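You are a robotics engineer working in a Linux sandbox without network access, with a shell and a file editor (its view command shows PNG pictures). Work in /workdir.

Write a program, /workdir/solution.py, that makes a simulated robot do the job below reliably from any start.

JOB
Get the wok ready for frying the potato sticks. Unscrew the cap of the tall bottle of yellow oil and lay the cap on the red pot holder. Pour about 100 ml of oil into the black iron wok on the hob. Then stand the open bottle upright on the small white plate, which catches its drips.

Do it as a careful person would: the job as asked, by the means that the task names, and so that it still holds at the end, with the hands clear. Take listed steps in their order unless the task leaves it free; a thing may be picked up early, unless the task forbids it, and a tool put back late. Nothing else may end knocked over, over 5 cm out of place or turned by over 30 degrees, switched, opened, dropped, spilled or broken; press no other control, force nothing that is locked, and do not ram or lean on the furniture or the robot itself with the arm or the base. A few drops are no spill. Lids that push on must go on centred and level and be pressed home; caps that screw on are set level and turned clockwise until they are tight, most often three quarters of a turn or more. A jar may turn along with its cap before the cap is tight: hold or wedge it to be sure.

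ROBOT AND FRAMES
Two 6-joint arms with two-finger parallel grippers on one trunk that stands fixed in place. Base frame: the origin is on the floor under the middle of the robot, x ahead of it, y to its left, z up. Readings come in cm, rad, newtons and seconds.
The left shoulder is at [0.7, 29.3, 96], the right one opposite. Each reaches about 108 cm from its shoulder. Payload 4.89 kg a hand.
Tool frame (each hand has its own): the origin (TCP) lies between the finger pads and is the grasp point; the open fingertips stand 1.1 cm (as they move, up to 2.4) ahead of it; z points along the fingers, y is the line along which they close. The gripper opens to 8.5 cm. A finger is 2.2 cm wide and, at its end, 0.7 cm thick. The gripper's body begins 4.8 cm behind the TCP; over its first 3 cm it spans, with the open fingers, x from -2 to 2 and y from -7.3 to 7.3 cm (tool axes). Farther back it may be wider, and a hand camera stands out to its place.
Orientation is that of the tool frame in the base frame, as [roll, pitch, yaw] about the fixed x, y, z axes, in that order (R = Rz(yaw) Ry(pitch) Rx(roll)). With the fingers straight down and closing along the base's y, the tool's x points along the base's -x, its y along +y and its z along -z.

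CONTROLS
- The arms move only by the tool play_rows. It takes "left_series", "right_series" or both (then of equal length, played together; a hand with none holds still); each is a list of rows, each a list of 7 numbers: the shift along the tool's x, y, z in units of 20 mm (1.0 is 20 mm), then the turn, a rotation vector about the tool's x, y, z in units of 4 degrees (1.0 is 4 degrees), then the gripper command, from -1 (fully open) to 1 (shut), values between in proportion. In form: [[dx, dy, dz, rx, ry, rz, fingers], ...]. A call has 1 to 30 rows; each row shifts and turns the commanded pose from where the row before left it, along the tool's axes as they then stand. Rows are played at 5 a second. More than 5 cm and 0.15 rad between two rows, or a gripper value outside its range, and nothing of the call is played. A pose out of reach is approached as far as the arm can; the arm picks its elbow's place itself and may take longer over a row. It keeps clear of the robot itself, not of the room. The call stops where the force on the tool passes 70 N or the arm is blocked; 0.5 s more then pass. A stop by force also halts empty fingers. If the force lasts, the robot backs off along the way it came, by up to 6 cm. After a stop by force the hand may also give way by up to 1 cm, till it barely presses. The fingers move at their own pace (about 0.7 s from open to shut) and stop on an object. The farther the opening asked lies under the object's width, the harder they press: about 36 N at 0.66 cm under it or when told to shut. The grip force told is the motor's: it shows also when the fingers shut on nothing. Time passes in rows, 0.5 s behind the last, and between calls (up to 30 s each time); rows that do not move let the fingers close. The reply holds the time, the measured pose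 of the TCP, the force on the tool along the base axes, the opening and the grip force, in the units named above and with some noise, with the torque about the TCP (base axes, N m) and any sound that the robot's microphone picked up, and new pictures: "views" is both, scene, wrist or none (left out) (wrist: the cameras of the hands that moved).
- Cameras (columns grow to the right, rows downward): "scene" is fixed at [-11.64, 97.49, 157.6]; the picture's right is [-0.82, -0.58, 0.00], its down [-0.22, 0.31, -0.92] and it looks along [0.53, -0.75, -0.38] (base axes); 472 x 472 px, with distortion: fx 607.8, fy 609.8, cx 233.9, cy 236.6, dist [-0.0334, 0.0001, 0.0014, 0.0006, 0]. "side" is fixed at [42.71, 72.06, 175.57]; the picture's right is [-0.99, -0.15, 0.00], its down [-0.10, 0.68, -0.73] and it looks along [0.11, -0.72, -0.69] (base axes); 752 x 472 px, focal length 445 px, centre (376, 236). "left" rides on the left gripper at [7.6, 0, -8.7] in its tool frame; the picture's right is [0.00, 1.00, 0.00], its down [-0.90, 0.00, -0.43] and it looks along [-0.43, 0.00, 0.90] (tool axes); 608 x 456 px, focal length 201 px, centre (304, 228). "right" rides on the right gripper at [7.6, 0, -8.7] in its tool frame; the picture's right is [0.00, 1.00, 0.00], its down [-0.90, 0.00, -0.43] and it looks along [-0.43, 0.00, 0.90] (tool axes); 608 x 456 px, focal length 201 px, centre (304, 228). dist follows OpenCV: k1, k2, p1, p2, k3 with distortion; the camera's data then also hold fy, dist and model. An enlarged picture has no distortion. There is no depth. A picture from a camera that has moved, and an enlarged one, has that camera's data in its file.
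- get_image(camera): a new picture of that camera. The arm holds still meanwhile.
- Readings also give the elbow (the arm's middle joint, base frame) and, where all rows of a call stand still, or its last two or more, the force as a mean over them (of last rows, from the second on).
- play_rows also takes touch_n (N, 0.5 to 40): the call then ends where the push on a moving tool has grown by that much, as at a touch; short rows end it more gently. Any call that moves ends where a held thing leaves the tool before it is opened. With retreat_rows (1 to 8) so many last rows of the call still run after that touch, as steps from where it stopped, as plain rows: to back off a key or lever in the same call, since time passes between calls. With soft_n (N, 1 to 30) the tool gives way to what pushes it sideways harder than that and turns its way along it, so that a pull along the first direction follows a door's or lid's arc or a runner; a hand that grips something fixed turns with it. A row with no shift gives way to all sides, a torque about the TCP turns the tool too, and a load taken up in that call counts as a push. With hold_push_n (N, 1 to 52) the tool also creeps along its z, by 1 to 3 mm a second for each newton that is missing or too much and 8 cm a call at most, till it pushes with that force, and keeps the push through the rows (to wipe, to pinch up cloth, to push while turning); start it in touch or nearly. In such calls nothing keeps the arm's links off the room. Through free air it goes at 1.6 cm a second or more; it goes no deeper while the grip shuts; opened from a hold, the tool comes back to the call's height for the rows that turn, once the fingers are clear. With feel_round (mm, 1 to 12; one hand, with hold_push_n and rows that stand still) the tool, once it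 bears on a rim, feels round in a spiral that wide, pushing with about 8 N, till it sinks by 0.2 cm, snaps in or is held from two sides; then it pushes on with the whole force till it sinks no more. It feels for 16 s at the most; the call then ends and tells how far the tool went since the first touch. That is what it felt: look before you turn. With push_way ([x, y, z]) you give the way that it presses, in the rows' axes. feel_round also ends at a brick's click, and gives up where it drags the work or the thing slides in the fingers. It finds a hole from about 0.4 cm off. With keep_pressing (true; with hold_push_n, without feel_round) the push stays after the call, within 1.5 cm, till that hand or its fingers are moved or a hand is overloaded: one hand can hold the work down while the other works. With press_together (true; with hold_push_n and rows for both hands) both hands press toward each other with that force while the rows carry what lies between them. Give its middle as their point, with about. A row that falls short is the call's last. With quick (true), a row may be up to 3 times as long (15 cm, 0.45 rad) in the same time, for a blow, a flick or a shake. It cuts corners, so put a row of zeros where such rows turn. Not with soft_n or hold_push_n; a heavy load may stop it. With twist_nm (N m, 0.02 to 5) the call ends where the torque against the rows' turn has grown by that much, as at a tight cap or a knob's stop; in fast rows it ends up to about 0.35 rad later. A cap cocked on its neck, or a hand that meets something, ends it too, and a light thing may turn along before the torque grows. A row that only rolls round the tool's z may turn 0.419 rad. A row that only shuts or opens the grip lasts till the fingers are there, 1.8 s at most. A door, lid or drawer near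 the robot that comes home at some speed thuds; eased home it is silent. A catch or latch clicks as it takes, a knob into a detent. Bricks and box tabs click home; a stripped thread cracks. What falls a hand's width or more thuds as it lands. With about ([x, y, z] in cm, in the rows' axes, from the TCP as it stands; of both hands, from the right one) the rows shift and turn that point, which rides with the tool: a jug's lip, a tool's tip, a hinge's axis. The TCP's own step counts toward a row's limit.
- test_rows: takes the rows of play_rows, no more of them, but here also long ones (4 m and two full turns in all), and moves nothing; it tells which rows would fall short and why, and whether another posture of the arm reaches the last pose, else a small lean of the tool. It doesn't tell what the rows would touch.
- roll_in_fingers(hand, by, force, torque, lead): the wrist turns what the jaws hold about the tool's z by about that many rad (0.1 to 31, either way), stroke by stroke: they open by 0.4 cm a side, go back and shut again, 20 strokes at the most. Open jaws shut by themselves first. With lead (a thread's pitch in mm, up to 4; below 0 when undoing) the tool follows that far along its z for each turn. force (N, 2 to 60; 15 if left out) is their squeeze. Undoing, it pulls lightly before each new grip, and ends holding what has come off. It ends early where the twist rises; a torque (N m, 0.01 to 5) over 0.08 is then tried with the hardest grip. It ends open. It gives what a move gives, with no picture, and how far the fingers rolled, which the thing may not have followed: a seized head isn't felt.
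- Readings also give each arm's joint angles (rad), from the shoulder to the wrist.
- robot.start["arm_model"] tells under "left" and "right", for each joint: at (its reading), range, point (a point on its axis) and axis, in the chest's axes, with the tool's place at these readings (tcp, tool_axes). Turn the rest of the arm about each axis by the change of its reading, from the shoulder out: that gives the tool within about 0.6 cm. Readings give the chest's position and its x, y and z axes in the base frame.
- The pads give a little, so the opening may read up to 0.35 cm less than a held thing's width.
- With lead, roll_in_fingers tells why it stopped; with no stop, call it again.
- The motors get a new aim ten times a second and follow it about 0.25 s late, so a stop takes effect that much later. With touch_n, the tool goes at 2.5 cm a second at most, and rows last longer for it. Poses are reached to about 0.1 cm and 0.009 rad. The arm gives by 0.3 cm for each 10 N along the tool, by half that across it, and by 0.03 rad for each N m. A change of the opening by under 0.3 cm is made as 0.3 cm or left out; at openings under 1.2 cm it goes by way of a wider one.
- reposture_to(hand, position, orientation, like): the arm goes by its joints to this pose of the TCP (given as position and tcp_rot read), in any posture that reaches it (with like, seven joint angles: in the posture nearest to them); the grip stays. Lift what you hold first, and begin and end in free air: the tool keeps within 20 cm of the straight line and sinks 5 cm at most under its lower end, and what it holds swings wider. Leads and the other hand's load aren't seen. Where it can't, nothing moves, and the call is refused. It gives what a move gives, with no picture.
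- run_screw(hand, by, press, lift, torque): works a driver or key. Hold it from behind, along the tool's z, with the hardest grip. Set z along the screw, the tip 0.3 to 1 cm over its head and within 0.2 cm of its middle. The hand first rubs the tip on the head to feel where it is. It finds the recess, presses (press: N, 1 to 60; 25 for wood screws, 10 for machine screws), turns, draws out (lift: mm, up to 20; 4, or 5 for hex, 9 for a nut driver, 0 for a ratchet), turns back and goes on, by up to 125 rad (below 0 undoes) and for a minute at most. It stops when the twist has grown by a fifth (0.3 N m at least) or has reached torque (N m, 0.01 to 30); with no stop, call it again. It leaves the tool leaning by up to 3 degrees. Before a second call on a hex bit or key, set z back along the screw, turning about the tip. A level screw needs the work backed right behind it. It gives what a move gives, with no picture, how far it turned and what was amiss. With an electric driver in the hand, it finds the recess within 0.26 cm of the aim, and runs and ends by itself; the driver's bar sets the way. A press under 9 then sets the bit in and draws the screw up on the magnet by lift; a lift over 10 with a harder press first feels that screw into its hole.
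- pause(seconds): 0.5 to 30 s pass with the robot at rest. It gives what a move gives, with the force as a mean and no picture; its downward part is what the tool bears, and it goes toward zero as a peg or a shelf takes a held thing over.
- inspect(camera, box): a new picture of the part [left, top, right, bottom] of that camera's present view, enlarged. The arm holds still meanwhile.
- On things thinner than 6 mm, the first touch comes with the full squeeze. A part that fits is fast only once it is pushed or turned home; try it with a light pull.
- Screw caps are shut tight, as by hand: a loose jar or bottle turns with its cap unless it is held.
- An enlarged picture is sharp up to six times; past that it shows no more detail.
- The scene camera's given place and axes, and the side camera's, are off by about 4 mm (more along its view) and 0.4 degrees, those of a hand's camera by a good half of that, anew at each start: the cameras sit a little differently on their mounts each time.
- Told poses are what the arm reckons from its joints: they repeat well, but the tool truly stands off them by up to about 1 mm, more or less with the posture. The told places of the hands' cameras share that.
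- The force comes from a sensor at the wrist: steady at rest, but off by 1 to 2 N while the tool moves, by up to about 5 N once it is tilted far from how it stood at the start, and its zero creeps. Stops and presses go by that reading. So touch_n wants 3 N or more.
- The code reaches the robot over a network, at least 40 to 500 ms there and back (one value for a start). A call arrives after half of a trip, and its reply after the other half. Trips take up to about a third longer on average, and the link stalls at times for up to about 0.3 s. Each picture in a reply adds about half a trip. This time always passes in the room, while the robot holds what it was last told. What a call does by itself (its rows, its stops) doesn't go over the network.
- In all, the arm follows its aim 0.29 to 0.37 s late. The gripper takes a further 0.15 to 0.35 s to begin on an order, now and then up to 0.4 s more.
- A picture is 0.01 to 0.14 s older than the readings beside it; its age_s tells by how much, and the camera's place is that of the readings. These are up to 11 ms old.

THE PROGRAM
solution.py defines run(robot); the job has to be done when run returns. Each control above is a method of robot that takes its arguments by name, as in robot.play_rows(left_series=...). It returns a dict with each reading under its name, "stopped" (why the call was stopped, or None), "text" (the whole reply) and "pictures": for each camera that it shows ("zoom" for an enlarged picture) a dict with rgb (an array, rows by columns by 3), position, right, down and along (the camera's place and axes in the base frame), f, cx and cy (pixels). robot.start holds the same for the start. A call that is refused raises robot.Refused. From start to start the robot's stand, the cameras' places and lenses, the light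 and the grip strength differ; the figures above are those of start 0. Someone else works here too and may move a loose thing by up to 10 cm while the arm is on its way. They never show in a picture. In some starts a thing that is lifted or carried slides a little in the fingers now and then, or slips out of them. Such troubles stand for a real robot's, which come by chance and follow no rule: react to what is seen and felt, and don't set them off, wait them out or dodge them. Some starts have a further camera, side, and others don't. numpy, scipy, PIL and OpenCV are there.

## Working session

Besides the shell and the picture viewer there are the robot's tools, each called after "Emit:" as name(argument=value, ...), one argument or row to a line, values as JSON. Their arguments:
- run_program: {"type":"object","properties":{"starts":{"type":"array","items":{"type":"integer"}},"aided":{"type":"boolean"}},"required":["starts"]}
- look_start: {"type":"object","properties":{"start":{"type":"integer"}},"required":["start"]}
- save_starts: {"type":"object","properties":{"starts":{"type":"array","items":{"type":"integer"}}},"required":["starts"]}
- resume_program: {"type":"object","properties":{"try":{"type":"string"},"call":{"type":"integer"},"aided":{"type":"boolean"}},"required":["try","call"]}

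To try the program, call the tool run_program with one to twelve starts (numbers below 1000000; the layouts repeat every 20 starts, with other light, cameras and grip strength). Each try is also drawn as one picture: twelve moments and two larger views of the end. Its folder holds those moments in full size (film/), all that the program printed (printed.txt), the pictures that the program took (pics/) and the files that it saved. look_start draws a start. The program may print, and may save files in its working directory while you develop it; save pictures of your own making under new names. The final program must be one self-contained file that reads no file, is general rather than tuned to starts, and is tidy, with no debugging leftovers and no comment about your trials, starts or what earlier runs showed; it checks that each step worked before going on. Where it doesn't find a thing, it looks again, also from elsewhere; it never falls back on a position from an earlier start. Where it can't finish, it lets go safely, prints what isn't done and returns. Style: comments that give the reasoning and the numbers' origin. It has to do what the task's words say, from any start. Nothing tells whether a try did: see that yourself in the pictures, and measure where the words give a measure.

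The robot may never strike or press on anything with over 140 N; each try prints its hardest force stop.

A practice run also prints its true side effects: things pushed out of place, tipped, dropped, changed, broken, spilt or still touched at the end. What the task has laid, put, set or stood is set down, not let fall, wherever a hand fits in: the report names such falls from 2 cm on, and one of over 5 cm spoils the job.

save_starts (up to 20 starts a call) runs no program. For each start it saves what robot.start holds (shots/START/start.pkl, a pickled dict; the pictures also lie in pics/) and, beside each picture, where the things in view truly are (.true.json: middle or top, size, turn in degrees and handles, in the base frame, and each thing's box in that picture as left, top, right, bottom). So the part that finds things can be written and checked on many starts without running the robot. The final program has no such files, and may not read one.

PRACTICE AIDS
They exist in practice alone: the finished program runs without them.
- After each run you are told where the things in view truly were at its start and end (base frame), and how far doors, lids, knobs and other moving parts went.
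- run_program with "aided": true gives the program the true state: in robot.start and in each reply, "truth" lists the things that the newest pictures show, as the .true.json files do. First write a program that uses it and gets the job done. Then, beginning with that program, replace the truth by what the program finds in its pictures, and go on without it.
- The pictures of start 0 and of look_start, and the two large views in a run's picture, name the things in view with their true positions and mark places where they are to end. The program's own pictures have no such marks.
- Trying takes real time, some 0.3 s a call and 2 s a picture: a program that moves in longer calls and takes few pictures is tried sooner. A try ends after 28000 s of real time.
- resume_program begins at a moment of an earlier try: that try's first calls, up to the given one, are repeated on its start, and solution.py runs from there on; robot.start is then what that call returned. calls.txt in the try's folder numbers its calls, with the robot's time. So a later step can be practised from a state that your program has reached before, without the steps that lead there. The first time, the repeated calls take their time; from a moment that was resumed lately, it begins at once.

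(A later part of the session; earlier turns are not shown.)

Emit:
run_program(
  starts=[0],
  aided=true,
)

```text
start 0: the program ran to its end; ended at 165 s after 91 calls; force stops 0; side effects: none; picture: runs/010_start0/film.png
truly, at the start (base frame, cm): sunflower oil bottle middle [60.0, 7.0, 103.6], turned -90.0 degrees; iron wok middle [79.0, -23.5, 100.0], turned 38.0 degrees; side plate middle [56.0, 27.0, 91.0], turned -90.0 degrees; lid middle [60.0, 7.0, 116.7], turned -90.0 degrees
truly, at the end (base frame, cm): sunflower oil bottle middle [55.9, 26.9, 104.3], turned -92.0 degrees; iron wok middle [79.0, -23.5, 100.0], turned 38.0 degrees; side plate middle [56.0, 27.0, 91.0], turned -90.0 degrees; potato stick middle [74.0, 17.5, 93.3], turned 58.0 degrees; lid middle [49.2, -21.3, 91.9], turned 89.0 degrees; potato stick middle [76.1, 14.5, 92.9], turned -2.0 degrees; potato stick middle [76.9, 16.7, 92.3], turned -23.0 degrees; potato stick middle [75.6, 12.7, 92.2], turned -17.0 degrees; potato stick middle [76.9, 15.8, 92.0], turned -21.0 degrees; potato stick middle [77.6, 18.2, 92.0], turned -22.0 degrees; scalloped glass bowl middle [77.0, 15.5, 92.6], turned -90.0 degrees; potato stick middle [76.3, 13.6, 91.9], turned -15.0 degrees; pot holder middle [51.0, -20.0, 90.6], turned 0.0 degrees; potato stick middle [77.5, 14.5, 92.1], turned -19.0 degrees; potato stick middle [76.7, 11.5, 92.5], turned -5.0 degrees; potato stick middle [78.9, 18.8, 92.1], turned -26.0 degrees
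truly, parts that move: right lid clamp turns from 0 (shut) to 115 (open) degrees: -0 at the start, -0 to -0 on the way, -0 at the end
While standing the bottle on the plate: the left arm does not reach [ 40.  27. 102.].
While standing the bottle on the plate: the left arm does not reach [ 40.  27. 102.].
While standing the bottle on the plate: the left arm does not reach [ 40.  27. 102.].
While standing the bottle on the plate: the left arm does not reach [ 40.  27. 102.].
Could not let go of the bottle: the left arm does not reach [ 40.  27. 102.].
Not done: standing the bottle on the plate.
```

```bash
cd /workdir; cut -c1-200 runs/010_start0/log.txt
```

```text
  1 play_rows right 2.0 [ 42.04 -22.   128.05] F [-0.7  1.9  0.2] w 8.51 0.1 
  2 reposture_to left 6.8 [ 39.98  17.98 126.  ] F [ 2.2 -0.5 -0.5] w 8.51 0.0 
CAMERA_SIDE_ERROR 3 -0.13079222720478326 err  cpu 0.0
CAMERA_SIDE_ERROR 4 0.026158445440956652 err  cpu 0.0
FIT_BOTTLE 4 (array([60.08,  6.81, 90.22,  0.  ]), 0.04204236716032028) err [ 0.08 -0.19  0.27] cpu 0.1
FIT_BOTTLE 5 (array([60.07,  6.8 , 90.19,  0.5 ]), 0.04669991135597229) err [ 0.07 -0.2   0.24] cpu 0.2
FIND_HOLDER 5 [ 50.8  -21.07  91.39] err [-0.2  -1.07  0.79] cpu 0.0
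FIND_WOK 5 [ 79.75 -24.25 103.19] err [ 0.75 -0.75  3.19] cpu 0.5
FIND_PLATE 5 [56.02 26.75 90.89] err [ 0.02 -0.25 -0.11] cpu 0.4
!!MOVED potato stick [73.6, 13.0, 91.2] -56.0 [74.0, 17.5, 93.3] 58.0
!!MOVED potato stick [74.0, 17.5, 93.3] 58.0 [75.6, 12.7, 92.2] -17.0
!!MOVED potato stick [75.6, 12.7, 92.2] -17.0 [76.1, 14.5, 92.9] -2.0
!!MOVED potato stick [76.1, 14.5, 92.9] -2.0 [76.7, 11.5, 92.5] -5.0
!!MOVED potato stick [76.7, 11.5, 92.5] -5.0 [76.3, 13.6, 91.9] -15.0
!!MOVED potato stick [76.3, 13.6, 91.9] -15.0 [77.3, 11.1, 91.0] -2.0
!!MOVED potato stick [77.3, 11.1, 91.0] -2.0 [76.9, 15.8, 92.1] -20.0
!!MOVED potato stick [76.9, 15.8, 92.1] -20.0 [76.9, 16.7, 92.3] -23.0
!!MOVED potato stick [76.9, 16.7, 92.3] -23.0 [77.5, 14.5, 92.1] -19.0
  6 play_rows left 11.0 [ 42.05   6.82 101.68] F [ 5.1 -1.1  0.9] w 8.51 0.1 
!!MOVED potato stick [77.5, 14.5, 92.1] -19.0 [73.6, 13.0, 91.2] -56.0
!!MOVED potato stick [73.6, 13.0, 91.2] -56.0 [74.0, 17.5, 93.3] 58.0
!!MOVED potato stick [74.0, 17.5, 93.3] 58.0 [75.6, 12.7, 92.2] -17.0
!!MOVED potato stick [75.6, 12.7, 92.2] -17.0 [76.1, 14.5, 92.9] -2.0
!!MOVED potato stick [76.1, 14.5, 92.9] -2.0 [76.7, 11.5, 92.5] -5.0
!!MOVED potato stick [76.7, 11.5, 92.5] -5.0 [76.3, 13.6, 91.9] -15.0
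!!MOVED potato stick [76.3, 13.6, 91.9] -15.0 [77.3, 11.1, 91.0] -2.0
!!MOVED potato stick [77.3, 11.1, 91.0] -2.0 [76.9, 15.8, 92.1] -20.0
!!MOVED potato stick [76.9, 15.8, 92.1] -20.0 [76.9, 16.7, 92.3] -23.0
!!MOVED potato stick [76.9, 16.7, 92.3] -23.0 [77.5, 14.5, 92.1] -19.0
FIT_BOTTLE 7 (array([60.57,  6.91, 89.89,  0.5 ]), 0.10602255910634995) err [ 0.57 -0.09 -0.06] cpu 0.0
!!MOVED potato stick [77.5, 14.5, 92.1] -19.0 [73.6, 13.0, 91.2] -56.0
!!MOVED potato stick [73.6, 13.0, 91.2] -56.0 [74.0, 17.5, 93.3] 58.0
!!MOVED potato stick [74.0, 17.5, 93.3] 58.0 [75.6, 12.7, 92.2] -17.0
!!MOVED potato stick [75.6, 12.7, 92.2] -17.0 [76.1, 14.5, 92.9] -2.0
!!MOVED potato stick [76.1, 14.5, 92.9] -2.0 [76.7, 11.5, 92.5] -5.0
!!MOVED potato stick [76.7, 11.5, 92.5] -5.0 [76.3, 13.6, 91.9] -15.0
!!MOVED potato stick [76.3, 13.6, 91.9] -15.0 [77.3, 11.1, 91.0] -2.0
!!MOVED potato stick [77.3, 11.1, 91.0] -2.0 [76.9, 15.8, 92.1] -20.0
!!MOVED potato stick [76.9, 15.8, 92.1] -20.0 [77.5, 14.5, 92.1] -19.0
!!MOVED potato stick [77.5, 14.5, 92.1] -19.0 [76.9, 16.7, 92.3] -23.0
  8 play_rows left 12.5 [ 48.18   6.78 101.3 ] F [ 4.7 -0.9  0.6] w 8.51 0.1 
!!MOVED potato stick [76.9, 16.7, 92.3] -23.0 [73.6, 13.0, 91.2] -56.0
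!!MOVED potato stick [73.6, 13.0, 91.2] -56.0 [74.0, 17.5, 93.3] 58.0
!!MOVED potato stick [74.0, 17.5, 93.3] 58.0 [75.6, 12.7, 92.2] -17.0
!!MOVED potato stick [75.6, 12.7, 92.2] -17.0 [76.1, 14.5, 92.9] -2.0
!!MOVED potato stick [76.1, 14.5, 92.9] -2.0 [76.7, 11.5, 92.5] -5.0
!!MOVED potato stick [76.7, 11.5, 92.5] -5.0 [76.3, 13.6, 91.9] -15.0
!!MOVED potato stick [76.3, 13.6, 91.9] -15.0 [77.3, 11.1, 91.0] -2.0
!!MOVED potato stick [77.3, 11.1, 91.0] -2.0 [76.9, 15.8, 92.1] -20.0
!!MOVED potato stick [76.9, 15.8, 92.1] -20.0 [77.5, 14.5, 92.1] -19.0
!!MOVED potato stick [77.5, 14.5, 92.1] -19.0 [76.9, 16.7, 92.3] -23.0
FIT_BOTTLE 9 (array([60.17,  6.96, 89.93,  0.5 ]), 0.10659905523061752) err [ 0.17 -0.04 -0.02] cpu 0.0
!!MOVED potato stick [76.9, 16.7, 92.3] -23.0 [73.6, 13.0, 91.2] -56.0
!!MOVED potato stick [73.6, 13.0, 91.2] -56.0 [74.0, 17.5, 93.3] 58.0
!!MOVED potato stick [74.0, 17.5, 93.3] 58.0 [75.6, 12.7, 92.2] -17.0
!!MOVED potato stick [75.6, 12.7, 92.2] -17.0 [76.7, 11.5, 92.5] -5.0
!!MOVED potato stick [76.7, 11.5, 92.5] -5.0 [76.1, 14.5, 92.9] -2.0
!!MOVED potato stick [76.1, 14.5, 92.9] -2.0 [76.3, 13.6, 91.9] -15.0
!!MOVED potato stick [76.3, 13.6, 91.9] -15.0 [77.3, 11.1, 91.0] -2.0
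!!MOVED potato stick [77.3, 11.1, 91.0] -2.0 [76.9, 15.8, 92.1] -20.0
!!MOVED potato stick [76.9, 15.8, 92.1] -20.0 [77.5, 14.5, 92.1] -19.0
!!MOVED potato stick [77.5, 14.5, 92.1] -19.0 [76.9, 16.7, 92.3] -23.0
  10 play_rows left 13.9 [ 52.58   6.93 101.49] F [ 4.9 -1.   0.2] w 8.51 0.0 
!!MOVED potato stick [77.4, 16.7, 91.2] -25.0 [73.6, 13.0, 91.2] -56.0
!!MOVED potato stick [73.6, 13.0, 91.2] -56.0 [74.0, 17.5, 93.3] 58.0
!!MOVED potato stick [74.0, 17.5, 93.3] 58.0 [75.6, 12.7, 92.2] -17.0
!!MOVED potato stick [75.6, 12.7, 92.2] -17.0 [76.7, 11.5, 92.5] -5.0
!!MOVED potato stick [76.7, 11.5, 92.5] -5.0 [76.1, 14.5, 92.9] -2.0
!!MOVED potato stick [76.1, 14.5, 92.9] -2.0 [76.3, 13.6, 91.9] -15.0
!!MOVED potato stick [76.3, 13.6, 91.9] -15.0 [77.3, 11.1, 91.0] -2.0
!!MOVED potato stick [77.3, 11.1, 91.0] -2.0 [76.9, 15.8, 92.1] -20.0
!!MOVED potato stick [76.9, 15.8, 92.1] -20.0 [77.5, 14.5, 92.1] -19.0
!!MOVED potato stick [77.5, 14.5, 92.1] -19.0 [76.9, 16.7, 92.3] -23.0
FIT_BOTTLE 11 (array([59.87,  6.96, 89.99,  0.5 ]), 0.10381460189819336) err [-0.13 -0.04  0.04] cpu 0.0
!!MOVED potato stick [77.4, 16.7, 91.2] -25.0 [73.6, 13.0, 91.2] -56.0
!!MOVED potato stick [73.6, 13.0, 91.2] -56.0 [74.0, 17.5, 93.3] 58.0
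!!MOVED potato stick [74.0, 17.5, 93.3] 58.0 [75.6, 12.7, 92.2] -17.0
!!MOVED potato stick [75.6, 12.7, 92.2] -17.0 [76.7, 11.5, 92.5] -5.0
!!MOVED potato stick [76.7, 11.5, 92.5] -5.0 [76.1, 14.5, 92.9] -2.0
!!MOVED potato stick [76.1, 14.5, 92.9] -2.0 [76.3, 13.6, 91.9] -15.0
!!MOVED potato stick [76.3, 13.6, 91.9] -15.0 [77.3, 11.1, 91.0] -2.0
!!MOVED potato stick [77.3, 11.1, 91.0] -2.0 [76.9, 15.8, 92.1] -20.0
!!MOVED potato stick [76.9, 15.8, 92.1] -20.0 [77.5, 14.5, 92.1] -19.0
!!MOVED potato stick [77.5, 14.5, 92.1] -19.0 [76.9, 16.7, 92.3] -23.0
  12 play_rows left 15.1 [ 52.87   6.87 101.46] F [ 5.2 -0.9  0.5] w 8.51 0.0 
!!MOVED potato stick [77.4, 16.7, 91.2] -25.0 [73.6, 13.0, 91.2] -56.0
!!MOVED potato stick [73.6, 13.0, 91.2] -56.0 [75.6, 12.7, 92.2] -17.0
!!MOVED potato stick [75.6, 12.7, 92.2] -17.0 [76.7, 11.5, 92.5] -5.0
!!MOVED potato stick [76.7, 11.5, 92.5] -5.0 [74.0, 17.5, 93.3] 58.0
!!MOVED potato stick [74.0, 17.5, 93.3] 58.0 [76.1, 14.5, 92.9] -2.0
!!MOVED potato stick [76.1, 14.5, 92.9] -2.0 [76.3, 13.6, 91.9] -15.0
!!MOVED potato stick [76.3, 13.6, 91.9] -15.0 [77.3, 11.1, 91.0] -2.0
!!MOVED potato stick [77.3, 11.1, 91.0] -2.0 [77.5, 14.5, 92.1] -19.0
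!!MOVED potato stick [77.5, 14.5, 92.1] -19.0 [76.9, 15.8, 92.1] -20.0
!!MOVED potato stick [76.9, 15.8, 92.1] -20.0 [76.9, 16.7, 92.3] -23.0
  13 play_rows left 18.6 [ 59.91   6.89 101.45] F [ 4.9 -0.9  0.5] w 8.51 0.1 
!!MOVED potato stick [77.4, 16.7, 91.2] -25.0 [73.6, 13.0, 91.2] -56.0
!!MOVED potato stick [73.6, 13.0, 91.2] -56.0 [75.6, 12.7, 92.2] -17.0
!!MOVED potato stick [75.6, 12.7, 92.2] -17.0 [76.7, 11.5, 92.5] -5.0
!!MOVED potato stick [76.7, 11.5, 92.5] -5.0 [74.0, 17.5, 93.3] 58.0
!!MOVED potato stick [74.0, 17.5, 93.3] 58.0 [76.1, 14.5, 92.9] -2.0
!!MOVED potato stick [76.1, 14.5, 92.9] -2.0 [76.3, 13.6, 91.9] -15.0
!!MOVED potato stick [76.3, 13.6, 91.9] -15.0 [77.3, 11.1, 91.0] -2.0
!!MOVED potato stick [77.3, 11.1, 91.0] -2.0 [77.5, 14.5, 92.1] -19.0
!!MOVED potato stick [77.5, 14.5, 92.1] -19.0 [76.9, 15.8, 92.1] -20.0
!!MOVED potato stick [76.9, 15.8, 92.1] -20.0 [76.9, 16.7, 92.3] -23.0
  14 play_rows left 21.3 [ 59.93   6.89 101.47] F [ 4.9 -1.8  0.6] w 7.56 35.7 
!!MOVED potato stick [77.4, 16.7, 91.2] -25.0 [75.6, 12.7, 92.2] -17.0
!!MOVED potato stick [75.6, 12.7, 92.2] -17.0 [76.7, 11.5, 92.5] -5.0
!!MOVED potato stick [76.7, 11.5, 92.5] -5.0 [74.0, 17.5, 93.3] 58.0
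!!MOVED potato stick [74.0, 17.5, 93.3] 58.0 [76.1, 14.5, 92.9] -2.0
!!MOVED potato stick [76.1, 14.5, 92.9] -2.0 [76.3, 13.6, 91.9] -15.0
!!MOVED potato stick [76.3, 13.6, 91.9] -15.0 [77.5, 14.5, 92.1] -19.0
!!MOVED potato stick [77.5, 14.5, 92.1] -19.0 [76.9, 15.8, 92.1] -20.0
!!MOVED potato stick [76.9, 15.8, 92.1] -20.0 [76.9, 16.7, 92.3] -23.0
!!MOVED potato stick [76.9, 16.7, 92.3] -23.0 [77.6, 18.2, 92.0] -22.0
!!MOVED potato stick [77.6, 18.2, 92.0] -22.0 [79.1, 16.7, 92.3] -21.0
!!MOVED potato stick [79.1, 16.7, 92.3] -21.0 [78.9, 18.8, 92.1] -26.0
FIT_HELD_BOTTLE 15 (array([59.99,  6.94, 89.94, -2.37]), 0.14842726290225983) err [-0.11  0.04 -0.11] cpu 0.0
!!MOVED potato stick [78.9, 18.8, 92.1] -26.0 [75.6, 12.7, 92.2] -17.0
!!MOVED potato stick [75.6, 12.7, 92.2] -17.0 [76.7, 11.5, 92.5] -5.0
!!MOVED potato stick [76.7, 11.5, 92.5] -5.0 [74.0, 17.5, 93.3] 58.0
!!MOVED potato stick [74.0, 17.5, 93.3] 58.0 [76.1, 14.5, 92.9] -2.0
!!MOVED potato stick [76.1, 14.5, 92.9] -2.0 [76.3, 13.6, 91.9] -15.0
!!MOVED potato stick [76.3, 13.6, 91.9] -15.0 [77.5, 14.5, 92.1] -19.0
!!MOVED potato stick [77.5, 14.5, 92.1] -19.0 [76.9, 15.8, 92.0] -21.0
!!MOVED potato stick [76.9, 15.8, 92.0] -21.0 [76.9, 16.7, 92.3] -23.0
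!!MOVED potato stick [76.9, 16.7, 92.3] -23.0 [77.6, 18.2, 92.0] -22.0
!!MOVED potato stick [77.6, 18.2, 92.0] -22.0 [79.1, 16.7, 92.3] -21.0
!!MOVED potato stick [79.1, 16.7, 92.3] -21.0 [78.9, 18.8, 92.1] -26.0
  16 play_rows left 22.8 [ 59.92   6.92 104.47] F [ 5.2 -0.9 -4.5] w 7.56 36.0 
!!MOVED potato stick [78.9, 18.8, 92.1] -26.0 [75.6, 12.7, 92.2] -17.0
!!MOVED potato stick [75.6, 12.7, 92.2] -17.0 [76.7, 11.5, 92.5] -5.0
!!MOVED potato stick [76.7, 11.5, 92.5] -5.0 [74.0, 17.5, 93.3] 58.0
!!MOVED potato stick [74.0, 17.5, 93.3] 58.0 [76.1, 14.5, 92.9] -2.0
!!MOVED potato stick [76.1, 14.5, 92.9] -2.0 [76.3, 13.6, 91.9] -15.0
!!MOVED potato stick [76.3, 13.6, 91.9] -15.0 [77.5, 14.5, 92.1] -19.0
!!MOVED potato stick [77.5, 14.5, 92.1] -19.0 [76.9, 15.8, 92.0] -21.0
!!MOVED potato stick [76.9, 15.8, 92.0] -21.0 [76.9, 16.7, 92.3] -23.0
!!MOVED potato stick [76.9, 16.7, 92.3] -23.0 [77.6, 18.2, 92.0] -22.0
!!MOVED potato stick [77.6, 18.2, 92.0] -22.0 [79.1, 16.7, 92.3] -21.0
!!MOVED potato stick [79.1, 16.7, 92.3] -21.0 [78.9, 18.8, 92.1] -26.0
  17 play_rows left 24.0 [ 58.21   5.2  104.43] F [ 5.4 -0.4 -4.7] w 7.56 35.6 
!!MOVED potato stick [78.9, 18.8, 92.1] -26.0 [75.6, 12.7, 92.2] -17.0
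!!MOVED potato stick [75.6, 12.7, 92.2] -17.0 [76.7, 11.5, 92.5] -5.0
!!MOVED potato stick [76.7, 11.5, 92.5] -5.0 [74.0, 17.5, 93.3] 58.0
!!MOVED potato stick [74.0, 17.5, 93.3] 58.0 [76.1, 14.5, 92.9] -2.0
!!MOVED potato stick [76.1, 14.5, 92.9] -2.0 [76.3, 13.6, 91.9] -15.0
!!MOVED potato stick [76.3, 13.6, 91.9] -15.0 [77.5, 14.5, 92.1] -19.0
!!MOVED potato stick [77.5, 14.5, 92.1] -19.0 [76.9, 15.8, 92.0] -21.0
!!MOVED potato stick [76.9, 15.8, 92.0] -21.0 [76.9, 16.7, 92.3] -23.0
!!MOVED potato stick [76.9, 16.7, 92.3] -23.0 [77.6, 18.2, 92.0] -22.0
!!MOVED potato stick [77.6, 18.2, 92.0] -22.0 [79.1, 16.7, 92.3] -21.0
!!MOVED potato stick [79.1, 16.7, 92.3] -21.0 [78.9, 18.8, 92.1] -26.0
  18 play_rows left 24.9 [ 58.24   5.2  104.55] F [ 5.3 -0.7 -4.5] w 7.56 35.9 
!!MOVED potato stick [78.9, 18.8, 92.1] -26.0 [75.6, 12.7, 92.2] -17.0
!!MOVED potato stick [75.6, 12.7, 92.2] -17.0 [76.7, 11.5, 92.5] -5.0
!!MOVED potato stick [76.7, 11.5, 92.5] -5.0 [74.0, 17.5, 93.3] 58.0
!!MOVED potato stick [74.0, 17.5, 93.3] 58.0 [76.1, 14.5, 92.9] -2.0
!!MOVED potato stick [76.1, 14.5, 92.9] -2.0 [76.3, 13.6, 91.9] -15.0
!!MOVED potato stick [76.3, 13.6, 91.9] -15.0 [77.5, 14.5, 92.1] -19.0
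!!MOVED potato stick [77.5, 14.5, 92.1] -19.0 [76.9, 15.8, 92.0] -21.0
!!MOVED potato stick [76.9, 15.8, 92.0] -21.0 [76.9, 16.7, 92.3] -23.0
!!MOVED potato stick [76.9, 16.7, 92.3] -23.0 [77.6, 18.2, 92.0] -22.0
!!MOVED potato stick [77.6, 18.2, 92.0] -22.0 [79.1, 16.7, 92.3] -21.0
!!MOVED potato stick [79.1, 16.7, 92.3] -21.0 [78.9, 18.8, 92.1] -26.0
  19 play_rows left 28.1 [ 58.25   5.14 101.49] F [ 5.1 -1.2 -2.7] w 7.56 35.5 {'stopped': "stopped in row 13 (left hand): the force on the tool changed by as much as was asked; the commanded pose now
!!MOVED potato stick [78.9, 18.8, 92.1] -26.0 [75.6, 12.7, 92.2] -17.0
!!MOVED potato stick [75.6, 12.7, 92.2] -17.0 [76.7, 11.5, 92.5] -5.0
!!MOVED potato stick [76.7, 11.5, 92.5] -5.0 [74.0, 17.5, 93.3] 58.0
!!MOVED potato stick [74.0, 17.5, 93.3] 58.0 [76.1, 14.5, 92.9] -2.0
!!MOVED potato stick [76.1, 14.5, 92.9] -2.0 [76.3, 13.6, 91.9] -15.0
!!MOVED potato stick [76.3, 13.6, 91.9] -15.0 [77.5, 14.5, 92.1] -19.0
!!MOVED potato stick [77.5, 14.5, 92.1] -19.0 [76.9, 15.8, 92.0] -21.0
!!MOVED potato stick [76.9, 15.8, 92.0] -21.0 [76.9, 16.7, 92.3] -23.0
!!MOVED potato stick [76.9, 16.7, 92.3] -23.0 [77.6, 18.2, 92.0] -22.0
!!MOVED potato stick [77.6, 18.2, 92.0] -22.0 [79.1, 16.7, 92.3] -21.0
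!!MOVED potato stick [79.1, 16.7, 92.3] -21.0 [78.9, 18.8, 92.1] -26.0
FIT_HELD_BOTTLE 20 (array([58.34,  5.2 , 89.96, -1.96]), 0.1328011155128479) err [-0.16  0.   -0.09] cpu 0.0
!!MOVED potato stick [78.9, 18.8, 92.1] -26.0 [75.6, 12.7, 92.2] -17.0
!!MOVED potato stick [75.6, 12.7, 92.2] -17.0 [76.7, 11.5, 92.5] -5.0
!!MOVED potato stick [76.7, 11.5, 92.5] -5.0 [74.0, 17.5, 93.3] 58.0
!!MOVED potato stick [74.0, 17.5, 93.3] 58.0 [76.1, 14.5, 92.9] -2.0
!!MOVED potato stick [76.1, 14.5, 92.9] -2.0 [76.3, 13.6, 91.9] -15.0
!!MOVED potato stick [76.3, 13.6, 91.9] -15.0 [77.5, 14.5, 92.1] -19.0
!!MOVED potato stick [77.5, 14.5, 92.1] -19.0 [76.9, 15.8, 92.0] -21.0
!!MOVED potato stick [76.9, 15.8, 92.0] -21.0 [76.9, 16.7, 92.3] -23.0
!!MOVED potato stick [76.9, 16.7, 92.3] -23.0 [77.6, 18.2, 92.0] -22.0
!!MOVED potato stick [77.6, 18.2, 92.0] -22.0 [79.1, 16.7, 92.3] -21.0
!!MOVED potato stick [79.1, 16.7, 92.3] -21.0 [78.9, 18.8, 92.1] -26.0
FIT_HELD_BOTTLE 21 (array([58.34,  5.21, 89.96, -1.71]), 0.1332067847251892) err [-0.16  0.01 -0.09] cpu 0.0
!!MOVED potato stick [78.9, 18.8, 92.1] -26.0 [75.6, 12.7, 92.2] -17.0
!!MOVED potato stick [75.6, 12.7, 92.2] -17.0 [76.7, 11.5, 92.5] -5.0
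!!MOVED potato stick [76.7, 11.5, 92.5] -5.0 [74.0, 17.5, 93.3] 58.0
!!MOVED potato stick [74.0, 17.5, 93.3] 58.0 [76.1, 14.5, 92.9] -2.0
!!MOVED potato stick [76.1, 14.5, 92.9] -2.0 [76.3, 13.6, 91.9] -15.0
!!MOVED potato stick [76.3, 13.6, 91.9] -15.0 [77.5, 14.5, 92.1] -19.0
!!MOVED potato stick [77.5, 14.5, 92.1] -19.0 [76.9, 15.8, 92.0] -21.0
!!MOVED potato stick [76.9, 15.8, 92.0] -21.0 [76.9, 16.7, 92.3] -23.0
!!MOVED potato stick [76.9, 16.7, 92.3] -23.0 [77.6, 18.2, 92.0] -22.0
!!MOVED potato stick [77.6, 18.2, 92.0] -22.0 [79.1, 16.7, 92.3] -21.0
!!MOVED potato stick [79.1, 16.7, 92.3] -21.0 [78.9, 18.8, 92.1] -26.0
  22 play_rows right 31.6 [ 58.3    5.23 128.03] F [-0.5 -1.  -0.3] w 8.51 0.1 
!!MOVED potato stick [78.9, 18.8, 92.1] -26.0 [75.6, 12.7, 92.2] -17.0
!!MOVED potato stick [75.6, 12.7, 92.2] -17.0 [76.7, 11.5, 92.5] -5.0
!!MOVED potato stick [76.7, 11.5, 92.5] -5.0 [74.0, 17.5, 93.3] 58.0
!!MOVED potato stick [74.0, 17.5, 93.3] 58.0 [76.1, 14.5, 92.9] -2.0
< truncated lines 208-823 >
...] 58.0 [76.1, 14.5, 92.9] -2.0
!!MOVED potato stick [76.1, 14.5, 92.9] -2.0 [76.9, 16.7, 92.3] -23.0
!!MOVED potato stick [76.9, 16.7, 92.3] -23.0 [77.6, 18.2, 92.0] -22.0
!!MOVED potato stick [77.6, 18.2, 92.0] -22.0 [76.9, 15.8, 92.0] -21.0
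!!MOVED potato stick [76.9, 15.8, 92.0] -21.0 [75.6, 12.7, 92.2] -17.0
!!MOVED potato stick [75.6, 12.7, 92.2] -17.0 [78.9, 18.8, 92.1] -26.0
!!MOVED potato stick [78.9, 18.8, 92.1] -26.0 [76.3, 13.6, 91.9] -15.0
!!MOVED potato stick [76.3, 13.6, 91.9] -15.0 [77.5, 14.5, 92.1] -19.0
!!MOVED potato stick [77.5, 14.5, 92.1] -19.0 [79.1, 16.7, 92.3] -21.0
!!MOVED potato stick [79.1, 16.7, 92.3] -21.0 [76.7, 11.5, 92.5] -5.0
  75 play_rows left 143.3 [ 55.67  26.77 107.21] F [ 5.3 -0.8 -3.1] w 7.56 35.5 
!!MOVED potato stick [76.7, 11.5, 92.5] -5.0 [74.0, 17.5, 93.3] 58.0
!!MOVED potato stick [74.0, 17.5, 93.3] 58.0 [76.1, 14.5, 92.9] -2.0
!!MOVED potato stick [76.1, 14.5, 92.9] -2.0 [76.9, 16.7, 92.3] -23.0
!!MOVED potato stick [76.9, 16.7, 92.3] -23.0 [77.6, 18.2, 92.0] -22.0
!!MOVED potato stick [77.6, 18.2, 92.0] -22.0 [76.9, 15.8, 92.0] -21.0
!!MOVED potato stick [76.9, 15.8, 92.0] -21.0 [75.6, 12.7, 92.2] -17.0
!!MOVED potato stick [75.6, 12.7, 92.2] -17.0 [78.9, 18.8, 92.1] -26.0
!!MOVED potato stick [78.9, 18.8, 92.1] -26.0 [76.3, 13.6, 91.9] -15.0
!!MOVED potato stick [76.3, 13.6, 91.9] -15.0 [77.5, 14.5, 92.1] -19.0
!!MOVED potato stick [77.5, 14.5, 92.1] -19.0 [79.1, 16.7, 92.3] -21.0
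!!MOVED potato stick [79.1, 16.7, 92.3] -21.0 [76.7, 11.5, 92.5] -5.0
  76 play_rows right 144.3 [ 41.97  -7.24 125.93] F [-1.4  0.   0.2] w 8.51 0.1 
!!MOVED potato stick [76.7, 11.5, 92.5] -5.0 [74.0, 17.5, 93.3] 58.0
!!MOVED potato stick [74.0, 17.5, 93.3] 58.0 [76.1, 14.5, 92.9] -2.0
!!MOVED potato stick [76.1, 14.5, 92.9] -2.0 [76.9, 16.7, 92.3] -23.0
!!MOVED potato stick [76.9, 16.7, 92.3] -23.0 [77.6, 18.2, 92.0] -22.0
!!MOVED potato stick [77.6, 18.2, 92.0] -22.0 [76.9, 15.8, 92.0] -21.0
!!MOVED potato stick [76.9, 15.8, 92.0] -21.0 [75.6, 12.7, 92.2] -17.0
!!MOVED potato stick [75.6, 12.7, 92.2] -17.0 [78.9, 18.8, 92.1] -26.0
!!MOVED potato stick [78.9, 18.8, 92.1] -26.0 [76.3, 13.6, 91.9] -15.0
!!MOVED potato stick [76.3, 13.6, 91.9] -15.0 [77.5, 14.5, 92.1] -19.0
!!MOVED potato stick [77.5, 14.5, 92.1] -19.0 [79.1, 16.7, 92.3] -21.0
!!MOVED potato stick [79.1, 16.7, 92.3] -21.0 [76.7, 11.5, 92.5] -5.0
FIND_PLATE 77 [56.   26.8  90.64] err [ 0.   -0.2  -0.36] cpu 0.0
!!MOVED potato stick [76.7, 11.5, 92.5] -5.0 [74.0, 17.5, 93.3] 58.0
!!MOVED potato stick [74.0, 17.5, 93.3] 58.0 [76.9, 16.7, 92.3] -23.0
!!MOVED potato stick [76.9, 16.7, 92.3] -23.0 [76.1, 14.5, 92.9] -2.0
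!!MOVED potato stick [76.1, 14.5, 92.9] -2.0 [77.6, 18.2, 92.0] -22.0
!!MOVED potato stick [77.6, 18.2, 92.0] -22.0 [76.9, 15.8, 92.0] -21.0
!!MOVED potato stick [76.9, 15.8, 92.0] -21.0 [75.6, 12.7, 92.2] -17.0
!!MOVED potato stick [75.6, 12.7, 92.2] -17.0 [78.9, 18.8, 92.1] -26.0
!!MOVED potato stick [78.9, 18.8, 92.1] -26.0 [76.3, 13.6, 91.9] -15.0
!!MOVED potato stick [76.3, 13.6, 91.9] -15.0 [77.5, 14.5, 92.1] -19.0
!!MOVED potato stick [77.5, 14.5, 92.1] -19.0 [79.1, 16.7, 92.3] -21.0
!!MOVED potato stick [79.1, 16.7, 92.3] -21.0 [76.7, 11.5, 92.5] -5.0
  78 play_rows left 145.6 [ 55.8   26.82 105.16] F [ 5.3 -1.3 -3.3] w 7.56 35.3 
!!MOVED potato stick [76.7, 11.5, 92.5] -5.0 [74.0, 17.5, 93.3] 58.0
!!MOVED potato stick [74.0, 17.5, 93.3] 58.0 [76.9, 16.7, 92.3] -23.0
!!MOVED potato stick [76.9, 16.7, 92.3] -23.0 [76.1, 14.5, 92.9] -2.0
!!MOVED potato stick [76.1, 14.5, 92.9] -2.0 [77.6, 18.2, 92.0] -22.0
!!MOVED potato stick [77.6, 18.2, 92.0] -22.0 [76.9, 15.8, 92.0] -21.0
!!MOVED potato stick [76.9, 15.8, 92.0] -21.0 [75.6, 12.7, 92.2] -17.0
!!MOVED potato stick [75.6, 12.7, 92.2] -17.0 [78.9, 18.8, 92.1] -26.0
!!MOVED potato stick [78.9, 18.8, 92.1] -26.0 [76.3, 13.6, 91.9] -15.0
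!!MOVED potato stick [76.3, 13.6, 91.9] -15.0 [77.5, 14.5, 92.1] -19.0
!!MOVED potato stick [77.5, 14.5, 92.1] -19.0 [79.1, 16.7, 92.3] -21.0
!!MOVED potato stick [79.1, 16.7, 92.3] -21.0 [76.7, 11.5, 92.5] -5.0
  79 play_rows left 148.8 [ 55.85  26.81 102.1 ] F [ 5.3 -1.2 -2.6] w 7.56 36.0 {'stopped': "stopped in row 13 (left hand): the force on the tool changed by as much as was asked; the commanded pose no
!!MOVED potato stick [76.7, 11.5, 92.5] -5.0 [74.0, 17.5, 93.3] 58.0
!!MOVED potato stick [74.0, 17.5, 93.3] 58.0 [76.9, 16.7, 92.3] -23.0
!!MOVED potato stick [76.9, 16.7, 92.3] -23.0 [76.1, 14.5, 92.9] -2.0
!!MOVED potato stick [76.1, 14.5, 92.9] -2.0 [77.6, 18.2, 92.0] -22.0
!!MOVED potato stick [77.6, 18.2, 92.0] -22.0 [76.9, 15.8, 92.0] -21.0
!!MOVED potato stick [76.9, 15.8, 92.0] -21.0 [75.6, 12.7, 92.2] -17.0
!!MOVED potato stick [75.6, 12.7, 92.2] -17.0 [78.9, 18.8, 92.1] -26.0
!!MOVED potato stick [78.9, 18.8, 92.1] -26.0 [76.3, 13.6, 91.9] -15.0
!!MOVED potato stick [76.3, 13.6, 91.9] -15.0 [77.5, 14.5, 92.1] -19.0
!!MOVED potato stick [77.5, 14.5, 92.1] -19.0 [79.1, 16.7, 92.3] -21.0
!!MOVED potato stick [79.1, 16.7, 92.3] -21.0 [76.7, 11.5, 92.5] -5.0
FIT_HELD_BOTTLE 80 (array([55.94, 26.82, 90.55, -0.45]), 0.12289842963218689) err [-0.16  0.02 -0.1 ] cpu 0.0
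!!MOVED potato stick [76.7, 11.5, 92.5] -5.0 [74.0, 17.5, 93.3] 58.0
!!MOVED potato stick [74.0, 17.5, 93.3] 58.0 [76.9, 16.7, 92.3] -23.0
!!MOVED potato stick [76.9, 16.7, 92.3] -23.0 [76.1, 14.5, 92.9] -2.0
!!MOVED potato stick [76.1, 14.5, 92.9] -2.0 [77.6, 18.2, 92.0] -22.0
!!MOVED potato stick [77.6, 18.2, 92.0] -22.0 [76.9, 15.8, 92.0] -21.0
!!MOVED potato stick [76.9, 15.8, 92.0] -21.0 [75.6, 12.7, 92.2] -17.0
!!MOVED potato stick [75.6, 12.7, 92.2] -17.0 [78.9, 18.8, 92.1] -26.0
!!MOVED potato stick [78.9, 18.8, 92.1] -26.0 [76.3, 13.6, 91.9] -15.0
!!MOVED potato stick [76.3, 13.6, 91.9] -15.0 [77.5, 14.5, 92.1] -19.0
!!MOVED potato stick [77.5, 14.5, 92.1] -19.0 [79.1, 16.7, 92.3] -21.0
!!MOVED potato stick [79.1, 16.7, 92.3] -21.0 [76.7, 11.5, 92.5] -5.0
  81 play_rows left 150.7 [ 55.83  26.81 102.11] F [ 5.  -0.8  0.4] w 8.51 0.0 
!!MOVED potato stick [76.7, 11.5, 92.5] -5.0 [74.0, 17.5, 93.3] 58.0
!!MOVED potato stick [74.0, 17.5, 93.3] 58.0 [76.1, 14.5, 92.9] -2.0
!!MOVED potato stick [76.1, 14.5, 92.9] -2.0 [76.9, 16.7, 92.3] -23.0
!!MOVED potato stick [76.9, 16.7, 92.3] -23.0 [75.6, 12.7, 92.2] -17.0
!!MOVED potato stick [75.6, 12.7, 92.2] -17.0 [76.9, 15.8, 92.0] -21.0
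!!MOVED potato stick [76.9, 15.8, 92.0] -21.0 [77.6, 18.2, 92.0] -22.0
!!MOVED potato stick [77.6, 18.2, 92.0] -22.0 [76.3, 13.6, 91.9] -15.0
!!MOVED potato stick [76.3, 13.6, 91.9] -15.0 [77.5, 14.5, 92.1] -19.0
!!MOVED potato stick [77.5, 14.5, 92.1] -19.0 [76.7, 11.5, 92.5] -5.0
!!MOVED potato stick [76.7, 11.5, 92.5] -5.0 [78.9, 18.8, 92.1] -26.0
  82 play_rows left 154.2 [ 41.46  26.78 102.02] F [ 5.2 -1.2  0.2] w 8.51 0.0 {'left hand out of reach, approached as far as the arm can': "row 13 (row 13: the arm would meet the robot's body; short 
PRINT While standing the bottle on the plate: the left arm does not reach [ 40.  27. 102.].
!!MOVED potato stick [78.9, 18.8, 92.1] -26.0 [74.0, 17.5, 93.3] 58.0
!!MOVED potato stick [74.0, 17.5, 93.3] 58.0 [76.1, 14.5, 92.9] -2.0
!!MOVED potato stick [76.1, 14.5, 92.9] -2.0 [76.9, 16.7, 92.3] -23.0
!!MOVED potato stick [76.9, 16.7, 92.3] -23.0 [75.6, 12.7, 92.2] -17.0
!!MOVED potato stick [75.6, 12.7, 92.2] -17.0 [76.9, 15.8, 92.0] -21.0
!!MOVED potato stick [76.9, 15.8, 92.0] -21.0 [77.6, 18.2, 92.0] -22.0
!!MOVED potato stick [77.6, 18.2, 92.0] -22.0 [76.3, 13.6, 91.9] -15.0
!!MOVED potato stick [76.3, 13.6, 91.9] -15.0 [77.5, 14.5, 92.1] -19.0
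!!MOVED potato stick [77.5, 14.5, 92.1] -19.0 [76.7, 11.5, 92.5] -5.0
!!MOVED potato stick [76.7, 11.5, 92.5] -5.0 [78.9, 18.8, 92.1] -26.0
  83 play_rows left 155.5 [ 41.47  26.78 102.03] F [ 5.3 -0.9  0. ] w 8.51 0.0 
!!MOVED potato stick [78.9, 18.8, 92.1] -26.0 [74.0, 17.5, 93.3] 58.0
!!MOVED potato stick [74.0, 17.5, 93.3] 58.0 [76.1, 14.5, 92.9] -2.0
!!MOVED potato stick [76.1, 14.5, 92.9] -2.0 [76.9, 16.7, 92.3] -23.0
!!MOVED potato stick [76.9, 16.7, 92.3] -23.0 [75.6, 12.7, 92.2] -17.0
!!MOVED potato stick [75.6, 12.7, 92.2] -17.0 [76.9, 15.8, 92.0] -21.0
!!MOVED potato stick [76.9, 15.8, 92.0] -21.0 [77.6, 18.2, 92.0] -22.0
!!MOVED potato stick [77.6, 18.2, 92.0] -22.0 [76.3, 13.6, 91.9] -15.0
!!MOVED potato stick [76.3, 13.6, 91.9] -15.0 [77.5, 14.5, 92.1] -19.0
!!MOVED potato stick [77.5, 14.5, 92.1] -19.0 [76.7, 11.5, 92.5] -5.0
!!MOVED potato stick [76.7, 11.5, 92.5] -5.0 [78.9, 18.8, 92.1] -26.0
  84 play_rows left 156.5 [ 41.47  26.78 102.04] F [ 5.5 -1.2  0.3] w 8.51 0.0 {'left hand out of reach, approached as far as the arm can': "row 1 (row 1: the arm would meet the robot's body; short by
PRINT While standing the bottle on the plate: the left arm does not reach [ 40.  27. 102.].
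!!MOVED potato stick [78.9, 18.8, 92.1] -26.0 [74.0, 17.5, 93.3] 58.0
!!MOVED potato stick [74.0, 17.5, 93.3] 58.0 [76.1, 14.5, 92.9] -2.0
!!MOVED potato stick [76.1, 14.5, 92.9] -2.0 [76.9, 16.7, 92.3] -23.0
!!MOVED potato stick [76.9, 16.7, 92.3] -23.0 [75.6, 12.7, 92.2] -17.0
!!MOVED potato stick [75.6, 12.7, 92.2] -17.0 [76.9, 15.8, 92.0] -21.0
!!MOVED potato stick [76.9, 15.8, 92.0] -21.0 [77.6, 18.2, 92.0] -22.0
!!MOVED potato stick [77.6, 18.2, 92.0] -22.0 [76.3, 13.6, 91.9] -15.0
!!MOVED potato stick [76.3, 13.6, 91.9] -15.0 [77.5, 14.5, 92.1] -19.0
!!MOVED potato stick [77.5, 14.5, 92.1] -19.0 [76.7, 11.5, 92.5] -5.0
!!MOVED potato stick [76.7, 11.5, 92.5] -5.0 [78.9, 18.8, 92.1] -26.0
  85 play_rows left 157.8 [ 41.47  26.78 102.03] F [ 5.4 -0.9  0.3] w 8.51 0.1 
!!MOVED potato stick [78.9, 18.8, 92.1] -26.0 [74.0, 17.5, 93.3] 58.0
!!MOVED potato stick [74.0, 17.5, 93.3] 58.0 [76.1, 14.5, 92.9] -2.0
!!MOVED potato stick [76.1, 14.5, 92.9] -2.0 [76.9, 16.7, 92.3] -23.0
!!MOVED potato stick [76.9, 16.7, 92.3] -23.0 [75.6, 12.7, 92.2] -17.0
!!MOVED potato stick [75.6, 12.7, 92.2] -17.0 [76.9, 15.8, 92.0] -21.0
!!MOVED potato stick [76.9, 15.8, 92.0] -21.0 [77.6, 18.2, 92.0] -22.0
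!!MOVED potato stick [77.6, 18.2, 92.0] -22.0 [76.3, 13.6, 91.9] -15.0
!!MOVED potato stick [76.3, 13.6, 91.9] -15.0 [77.5, 14.5, 92.1] -19.0
!!MOVED potato stick [77.5, 14.5, 92.1] -19.0 [76.7, 11.5, 92.5] -5.0
!!MOVED potato stick [76.7, 11.5, 92.5] -5.0 [78.9, 18.8, 92.1] -26.0
  86 play_rows left 158.8 [ 41.47  26.78 102.03] F [ 5.5 -1.   0.3] w 8.51 0.1 {'left hand out of reach, approached as far as the arm can': "row 1 (row 1: the arm would meet the robot's body; short by
PRINT While standing the bottle on the plate: the left arm does not reach [ 40.  27. 102.].
!!MOVED potato stick [78.9, 18.8, 92.1] -26.0 [74.0, 17.5, 93.3] 58.0
!!MOVED potato stick [74.0, 17.5, 93.3] 58.0 [76.1, 14.5, 92.9] -2.0
!!MOVED potato stick [76.1, 14.5, 92.9] -2.0 [76.9, 16.7, 92.3] -23.0
!!MOVED potato stick [76.9, 16.7, 92.3] -23.0 [75.6, 12.7, 92.2] -17.0
!!MOVED potato stick [75.6, 12.7, 92.2] -17.0 [76.9, 15.8, 92.0] -21.0
!!MOVED potato stick [76.9, 15.8, 92.0] -21.0 [77.6, 18.2, 92.0] -22.0
!!MOVED potato stick [77.6, 18.2, 92.0] -22.0 [76.3, 13.6, 91.9] -15.0
!!MOVED potato stick [76.3, 13.6, 91.9] -15.0 [77.5, 14.5, 92.1] -19.0
!!MOVED potato stick [77.5, 14.5, 92.1] -19.0 [76.7, 11.5, 92.5] -5.0
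!!MOVED potato stick [76.7, 11.5, 92.5] -5.0 [78.9, 18.8, 92.1] -26.0
  87 play_rows left 160.2 [ 41.47  26.78 102.03] F [ 5.4 -0.8  0.3] w 8.51 0.0 
!!MOVED potato stick [78.9, 18.8, 92.1] -26.0 [74.0, 17.5, 93.3] 58.0
!!MOVED potato stick [74.0, 17.5, 93.3] 58.0 [76.1, 14.5, 92.9] -2.0
!!MOVED potato stick [76.1, 14.5, 92.9] -2.0 [76.9, 16.7, 92.3] -23.0
!!MOVED potato stick [76.9, 16.7, 92.3] -23.0 [75.6, 12.7, 92.2] -17.0
!!MOVED potato stick [75.6, 12.7, 92.2] -17.0 [76.9, 15.8, 92.0] -21.0
!!MOVED potato stick [76.9, 15.8, 92.0] -21.0 [77.6, 18.2, 92.0] -22.0
!!MOVED potato stick [77.6, 18.2, 92.0] -22.0 [76.3, 13.6, 91.9] -15.0
!!MOVED potato stick [76.3, 13.6, 91.9] -15.0 [77.5, 14.5, 92.1] -19.0
!!MOVED potato stick [77.5, 14.5, 92.1] -19.0 [76.7, 11.5, 92.5] -5.0
!!MOVED potato stick [76.7, 11.5, 92.5] -5.0 [78.9, 18.8, 92.1] -26.0
  88 play_rows left 161.1 [ 41.47  26.78 102.03] F [ 5.4 -1.1  0.2] w 8.51 0.1 {'left hand out of reach, approached as far as the arm can': "row 1 (row 1: the arm would meet the robot's body; short by
PRINT While standing the bottle on the plate: the left arm does not reach [ 40.  27. 102.].
!!MOVED potato stick [78.9, 18.8, 92.1] -26.0 [74.0, 17.5, 93.3] 58.0
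!!MOVED potato stick [74.0, 17.5, 93.3] 58.0 [76.1, 14.5, 92.9] -2.0
!!MOVED potato stick [76.1, 14.5, 92.9] -2.0 [76.9, 16.7, 92.3] -23.0
!!MOVED potato stick [76.9, 16.7, 92.3] -23.0 [75.6, 12.7, 92.2] -17.0
!!MOVED potato stick [75.6, 12.7, 92.2] -17.0 [76.9, 15.8, 92.0] -21.0
!!MOVED potato stick [76.9, 15.8, 92.0] -21.0 [77.6, 18.2, 92.0] -22.0
!!MOVED potato stick [77.6, 18.2, 92.0] -22.0 [76.3, 13.6, 91.9] -15.0
!!MOVED potato stick [76.3, 13.6, 91.9] -15.0 [77.5, 14.5, 92.1] -19.0
!!MOVED potato stick [77.5, 14.5, 92.1] -19.0 [76.7, 11.5, 92.5] -5.0
!!MOVED potato stick [76.7, 11.5, 92.5] -5.0 [78.9, 18.8, 92.1] -26.0
  89 play_rows right 162.5 [ 41.96  -7.24 125.94] F [-1.7 -0.3  0.5] w 8.51 0.0 
!!MOVED potato stick [78.9, 18.8, 92.1] -26.0 [74.0, 17.5, 93.3] 58.0
!!MOVED potato stick [74.0, 17.5, 93.3] 58.0 [76.1, 14.5, 92.9] -2.0
!!MOVED potato stick [76.1, 14.5, 92.9] -2.0 [76.9, 16.7, 92.3] -23.0
!!MOVED potato stick [76.9, 16.7, 92.3] -23.0 [75.6, 12.7, 92.2] -17.0
!!MOVED potato stick [75.6, 12.7, 92.2] -17.0 [76.9, 15.8, 92.0] -21.0
!!MOVED potato stick [76.9, 15.8, 92.0] -21.0 [77.6, 18.2, 92.0] -22.0
!!MOVED potato stick [77.6, 18.2, 92.0] -22.0 [76.3, 13.6, 91.9] -15.0
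!!MOVED potato stick [76.3, 13.6, 91.9] -15.0 [77.5, 14.5, 92.1] -19.0
!!MOVED potato stick [77.5, 14.5, 92.1] -19.0 [76.7, 11.5, 92.5] -5.0
!!MOVED potato stick [76.7, 11.5, 92.5] -5.0 [78.9, 18.8, 92.1] -26.0
  90 play_rows left 163.9 [ 41.47  26.78 102.03] F [ 5.5 -1.2  0.2] w 8.51 0.1 
!!MOVED potato stick [78.9, 18.8, 92.1] -26.0 [74.0, 17.5, 93.3] 58.0
!!MOVED potato stick [74.0, 17.5, 93.3] 58.0 [76.1, 14.5, 92.9] -2.0
!!MOVED potato stick [76.1, 14.5, 92.9] -2.0 [76.9, 16.7, 92.3] -23.0
!!MOVED potato stick [76.9, 16.7, 92.3] -23.0 [75.6, 12.7, 92.2] -17.0
!!MOVED potato stick [75.6, 12.7, 92.2] -17.0 [76.9, 15.8, 92.0] -21.0
!!MOVED potato stick [76.9, 15.8, 92.0] -21.0 [77.6, 18.2, 92.0] -22.0
!!MOVED potato stick [77.6, 18.2, 92.0] -22.0 [76.3, 13.6, 91.9] -15.0
!!MOVED potato stick [76.3, 13.6, 91.9] -15.0 [77.5, 14.5, 92.1] -19.0
!!MOVED potato stick [77.5, 14.5, 92.1] -19.0 [76.7, 11.5, 92.5] -5.0
!!MOVED potato stick [76.7, 11.5, 92.5] -5.0 [78.9, 18.8, 92.1] -26.0
  91 play_rows left 164.8 [ 41.47  26.78 102.04] F [ 5.6 -0.8  0.2] w 8.51 0.0 {'left hand out of reach, approached as far as the arm can': "row 1 (row 1: the arm would meet the robot's body; short by
PRINT Could not let go of the bottle: the left arm does not reach [ 40.  27. 102.].
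PRINT Not done: standing the bottle on the plate.
```

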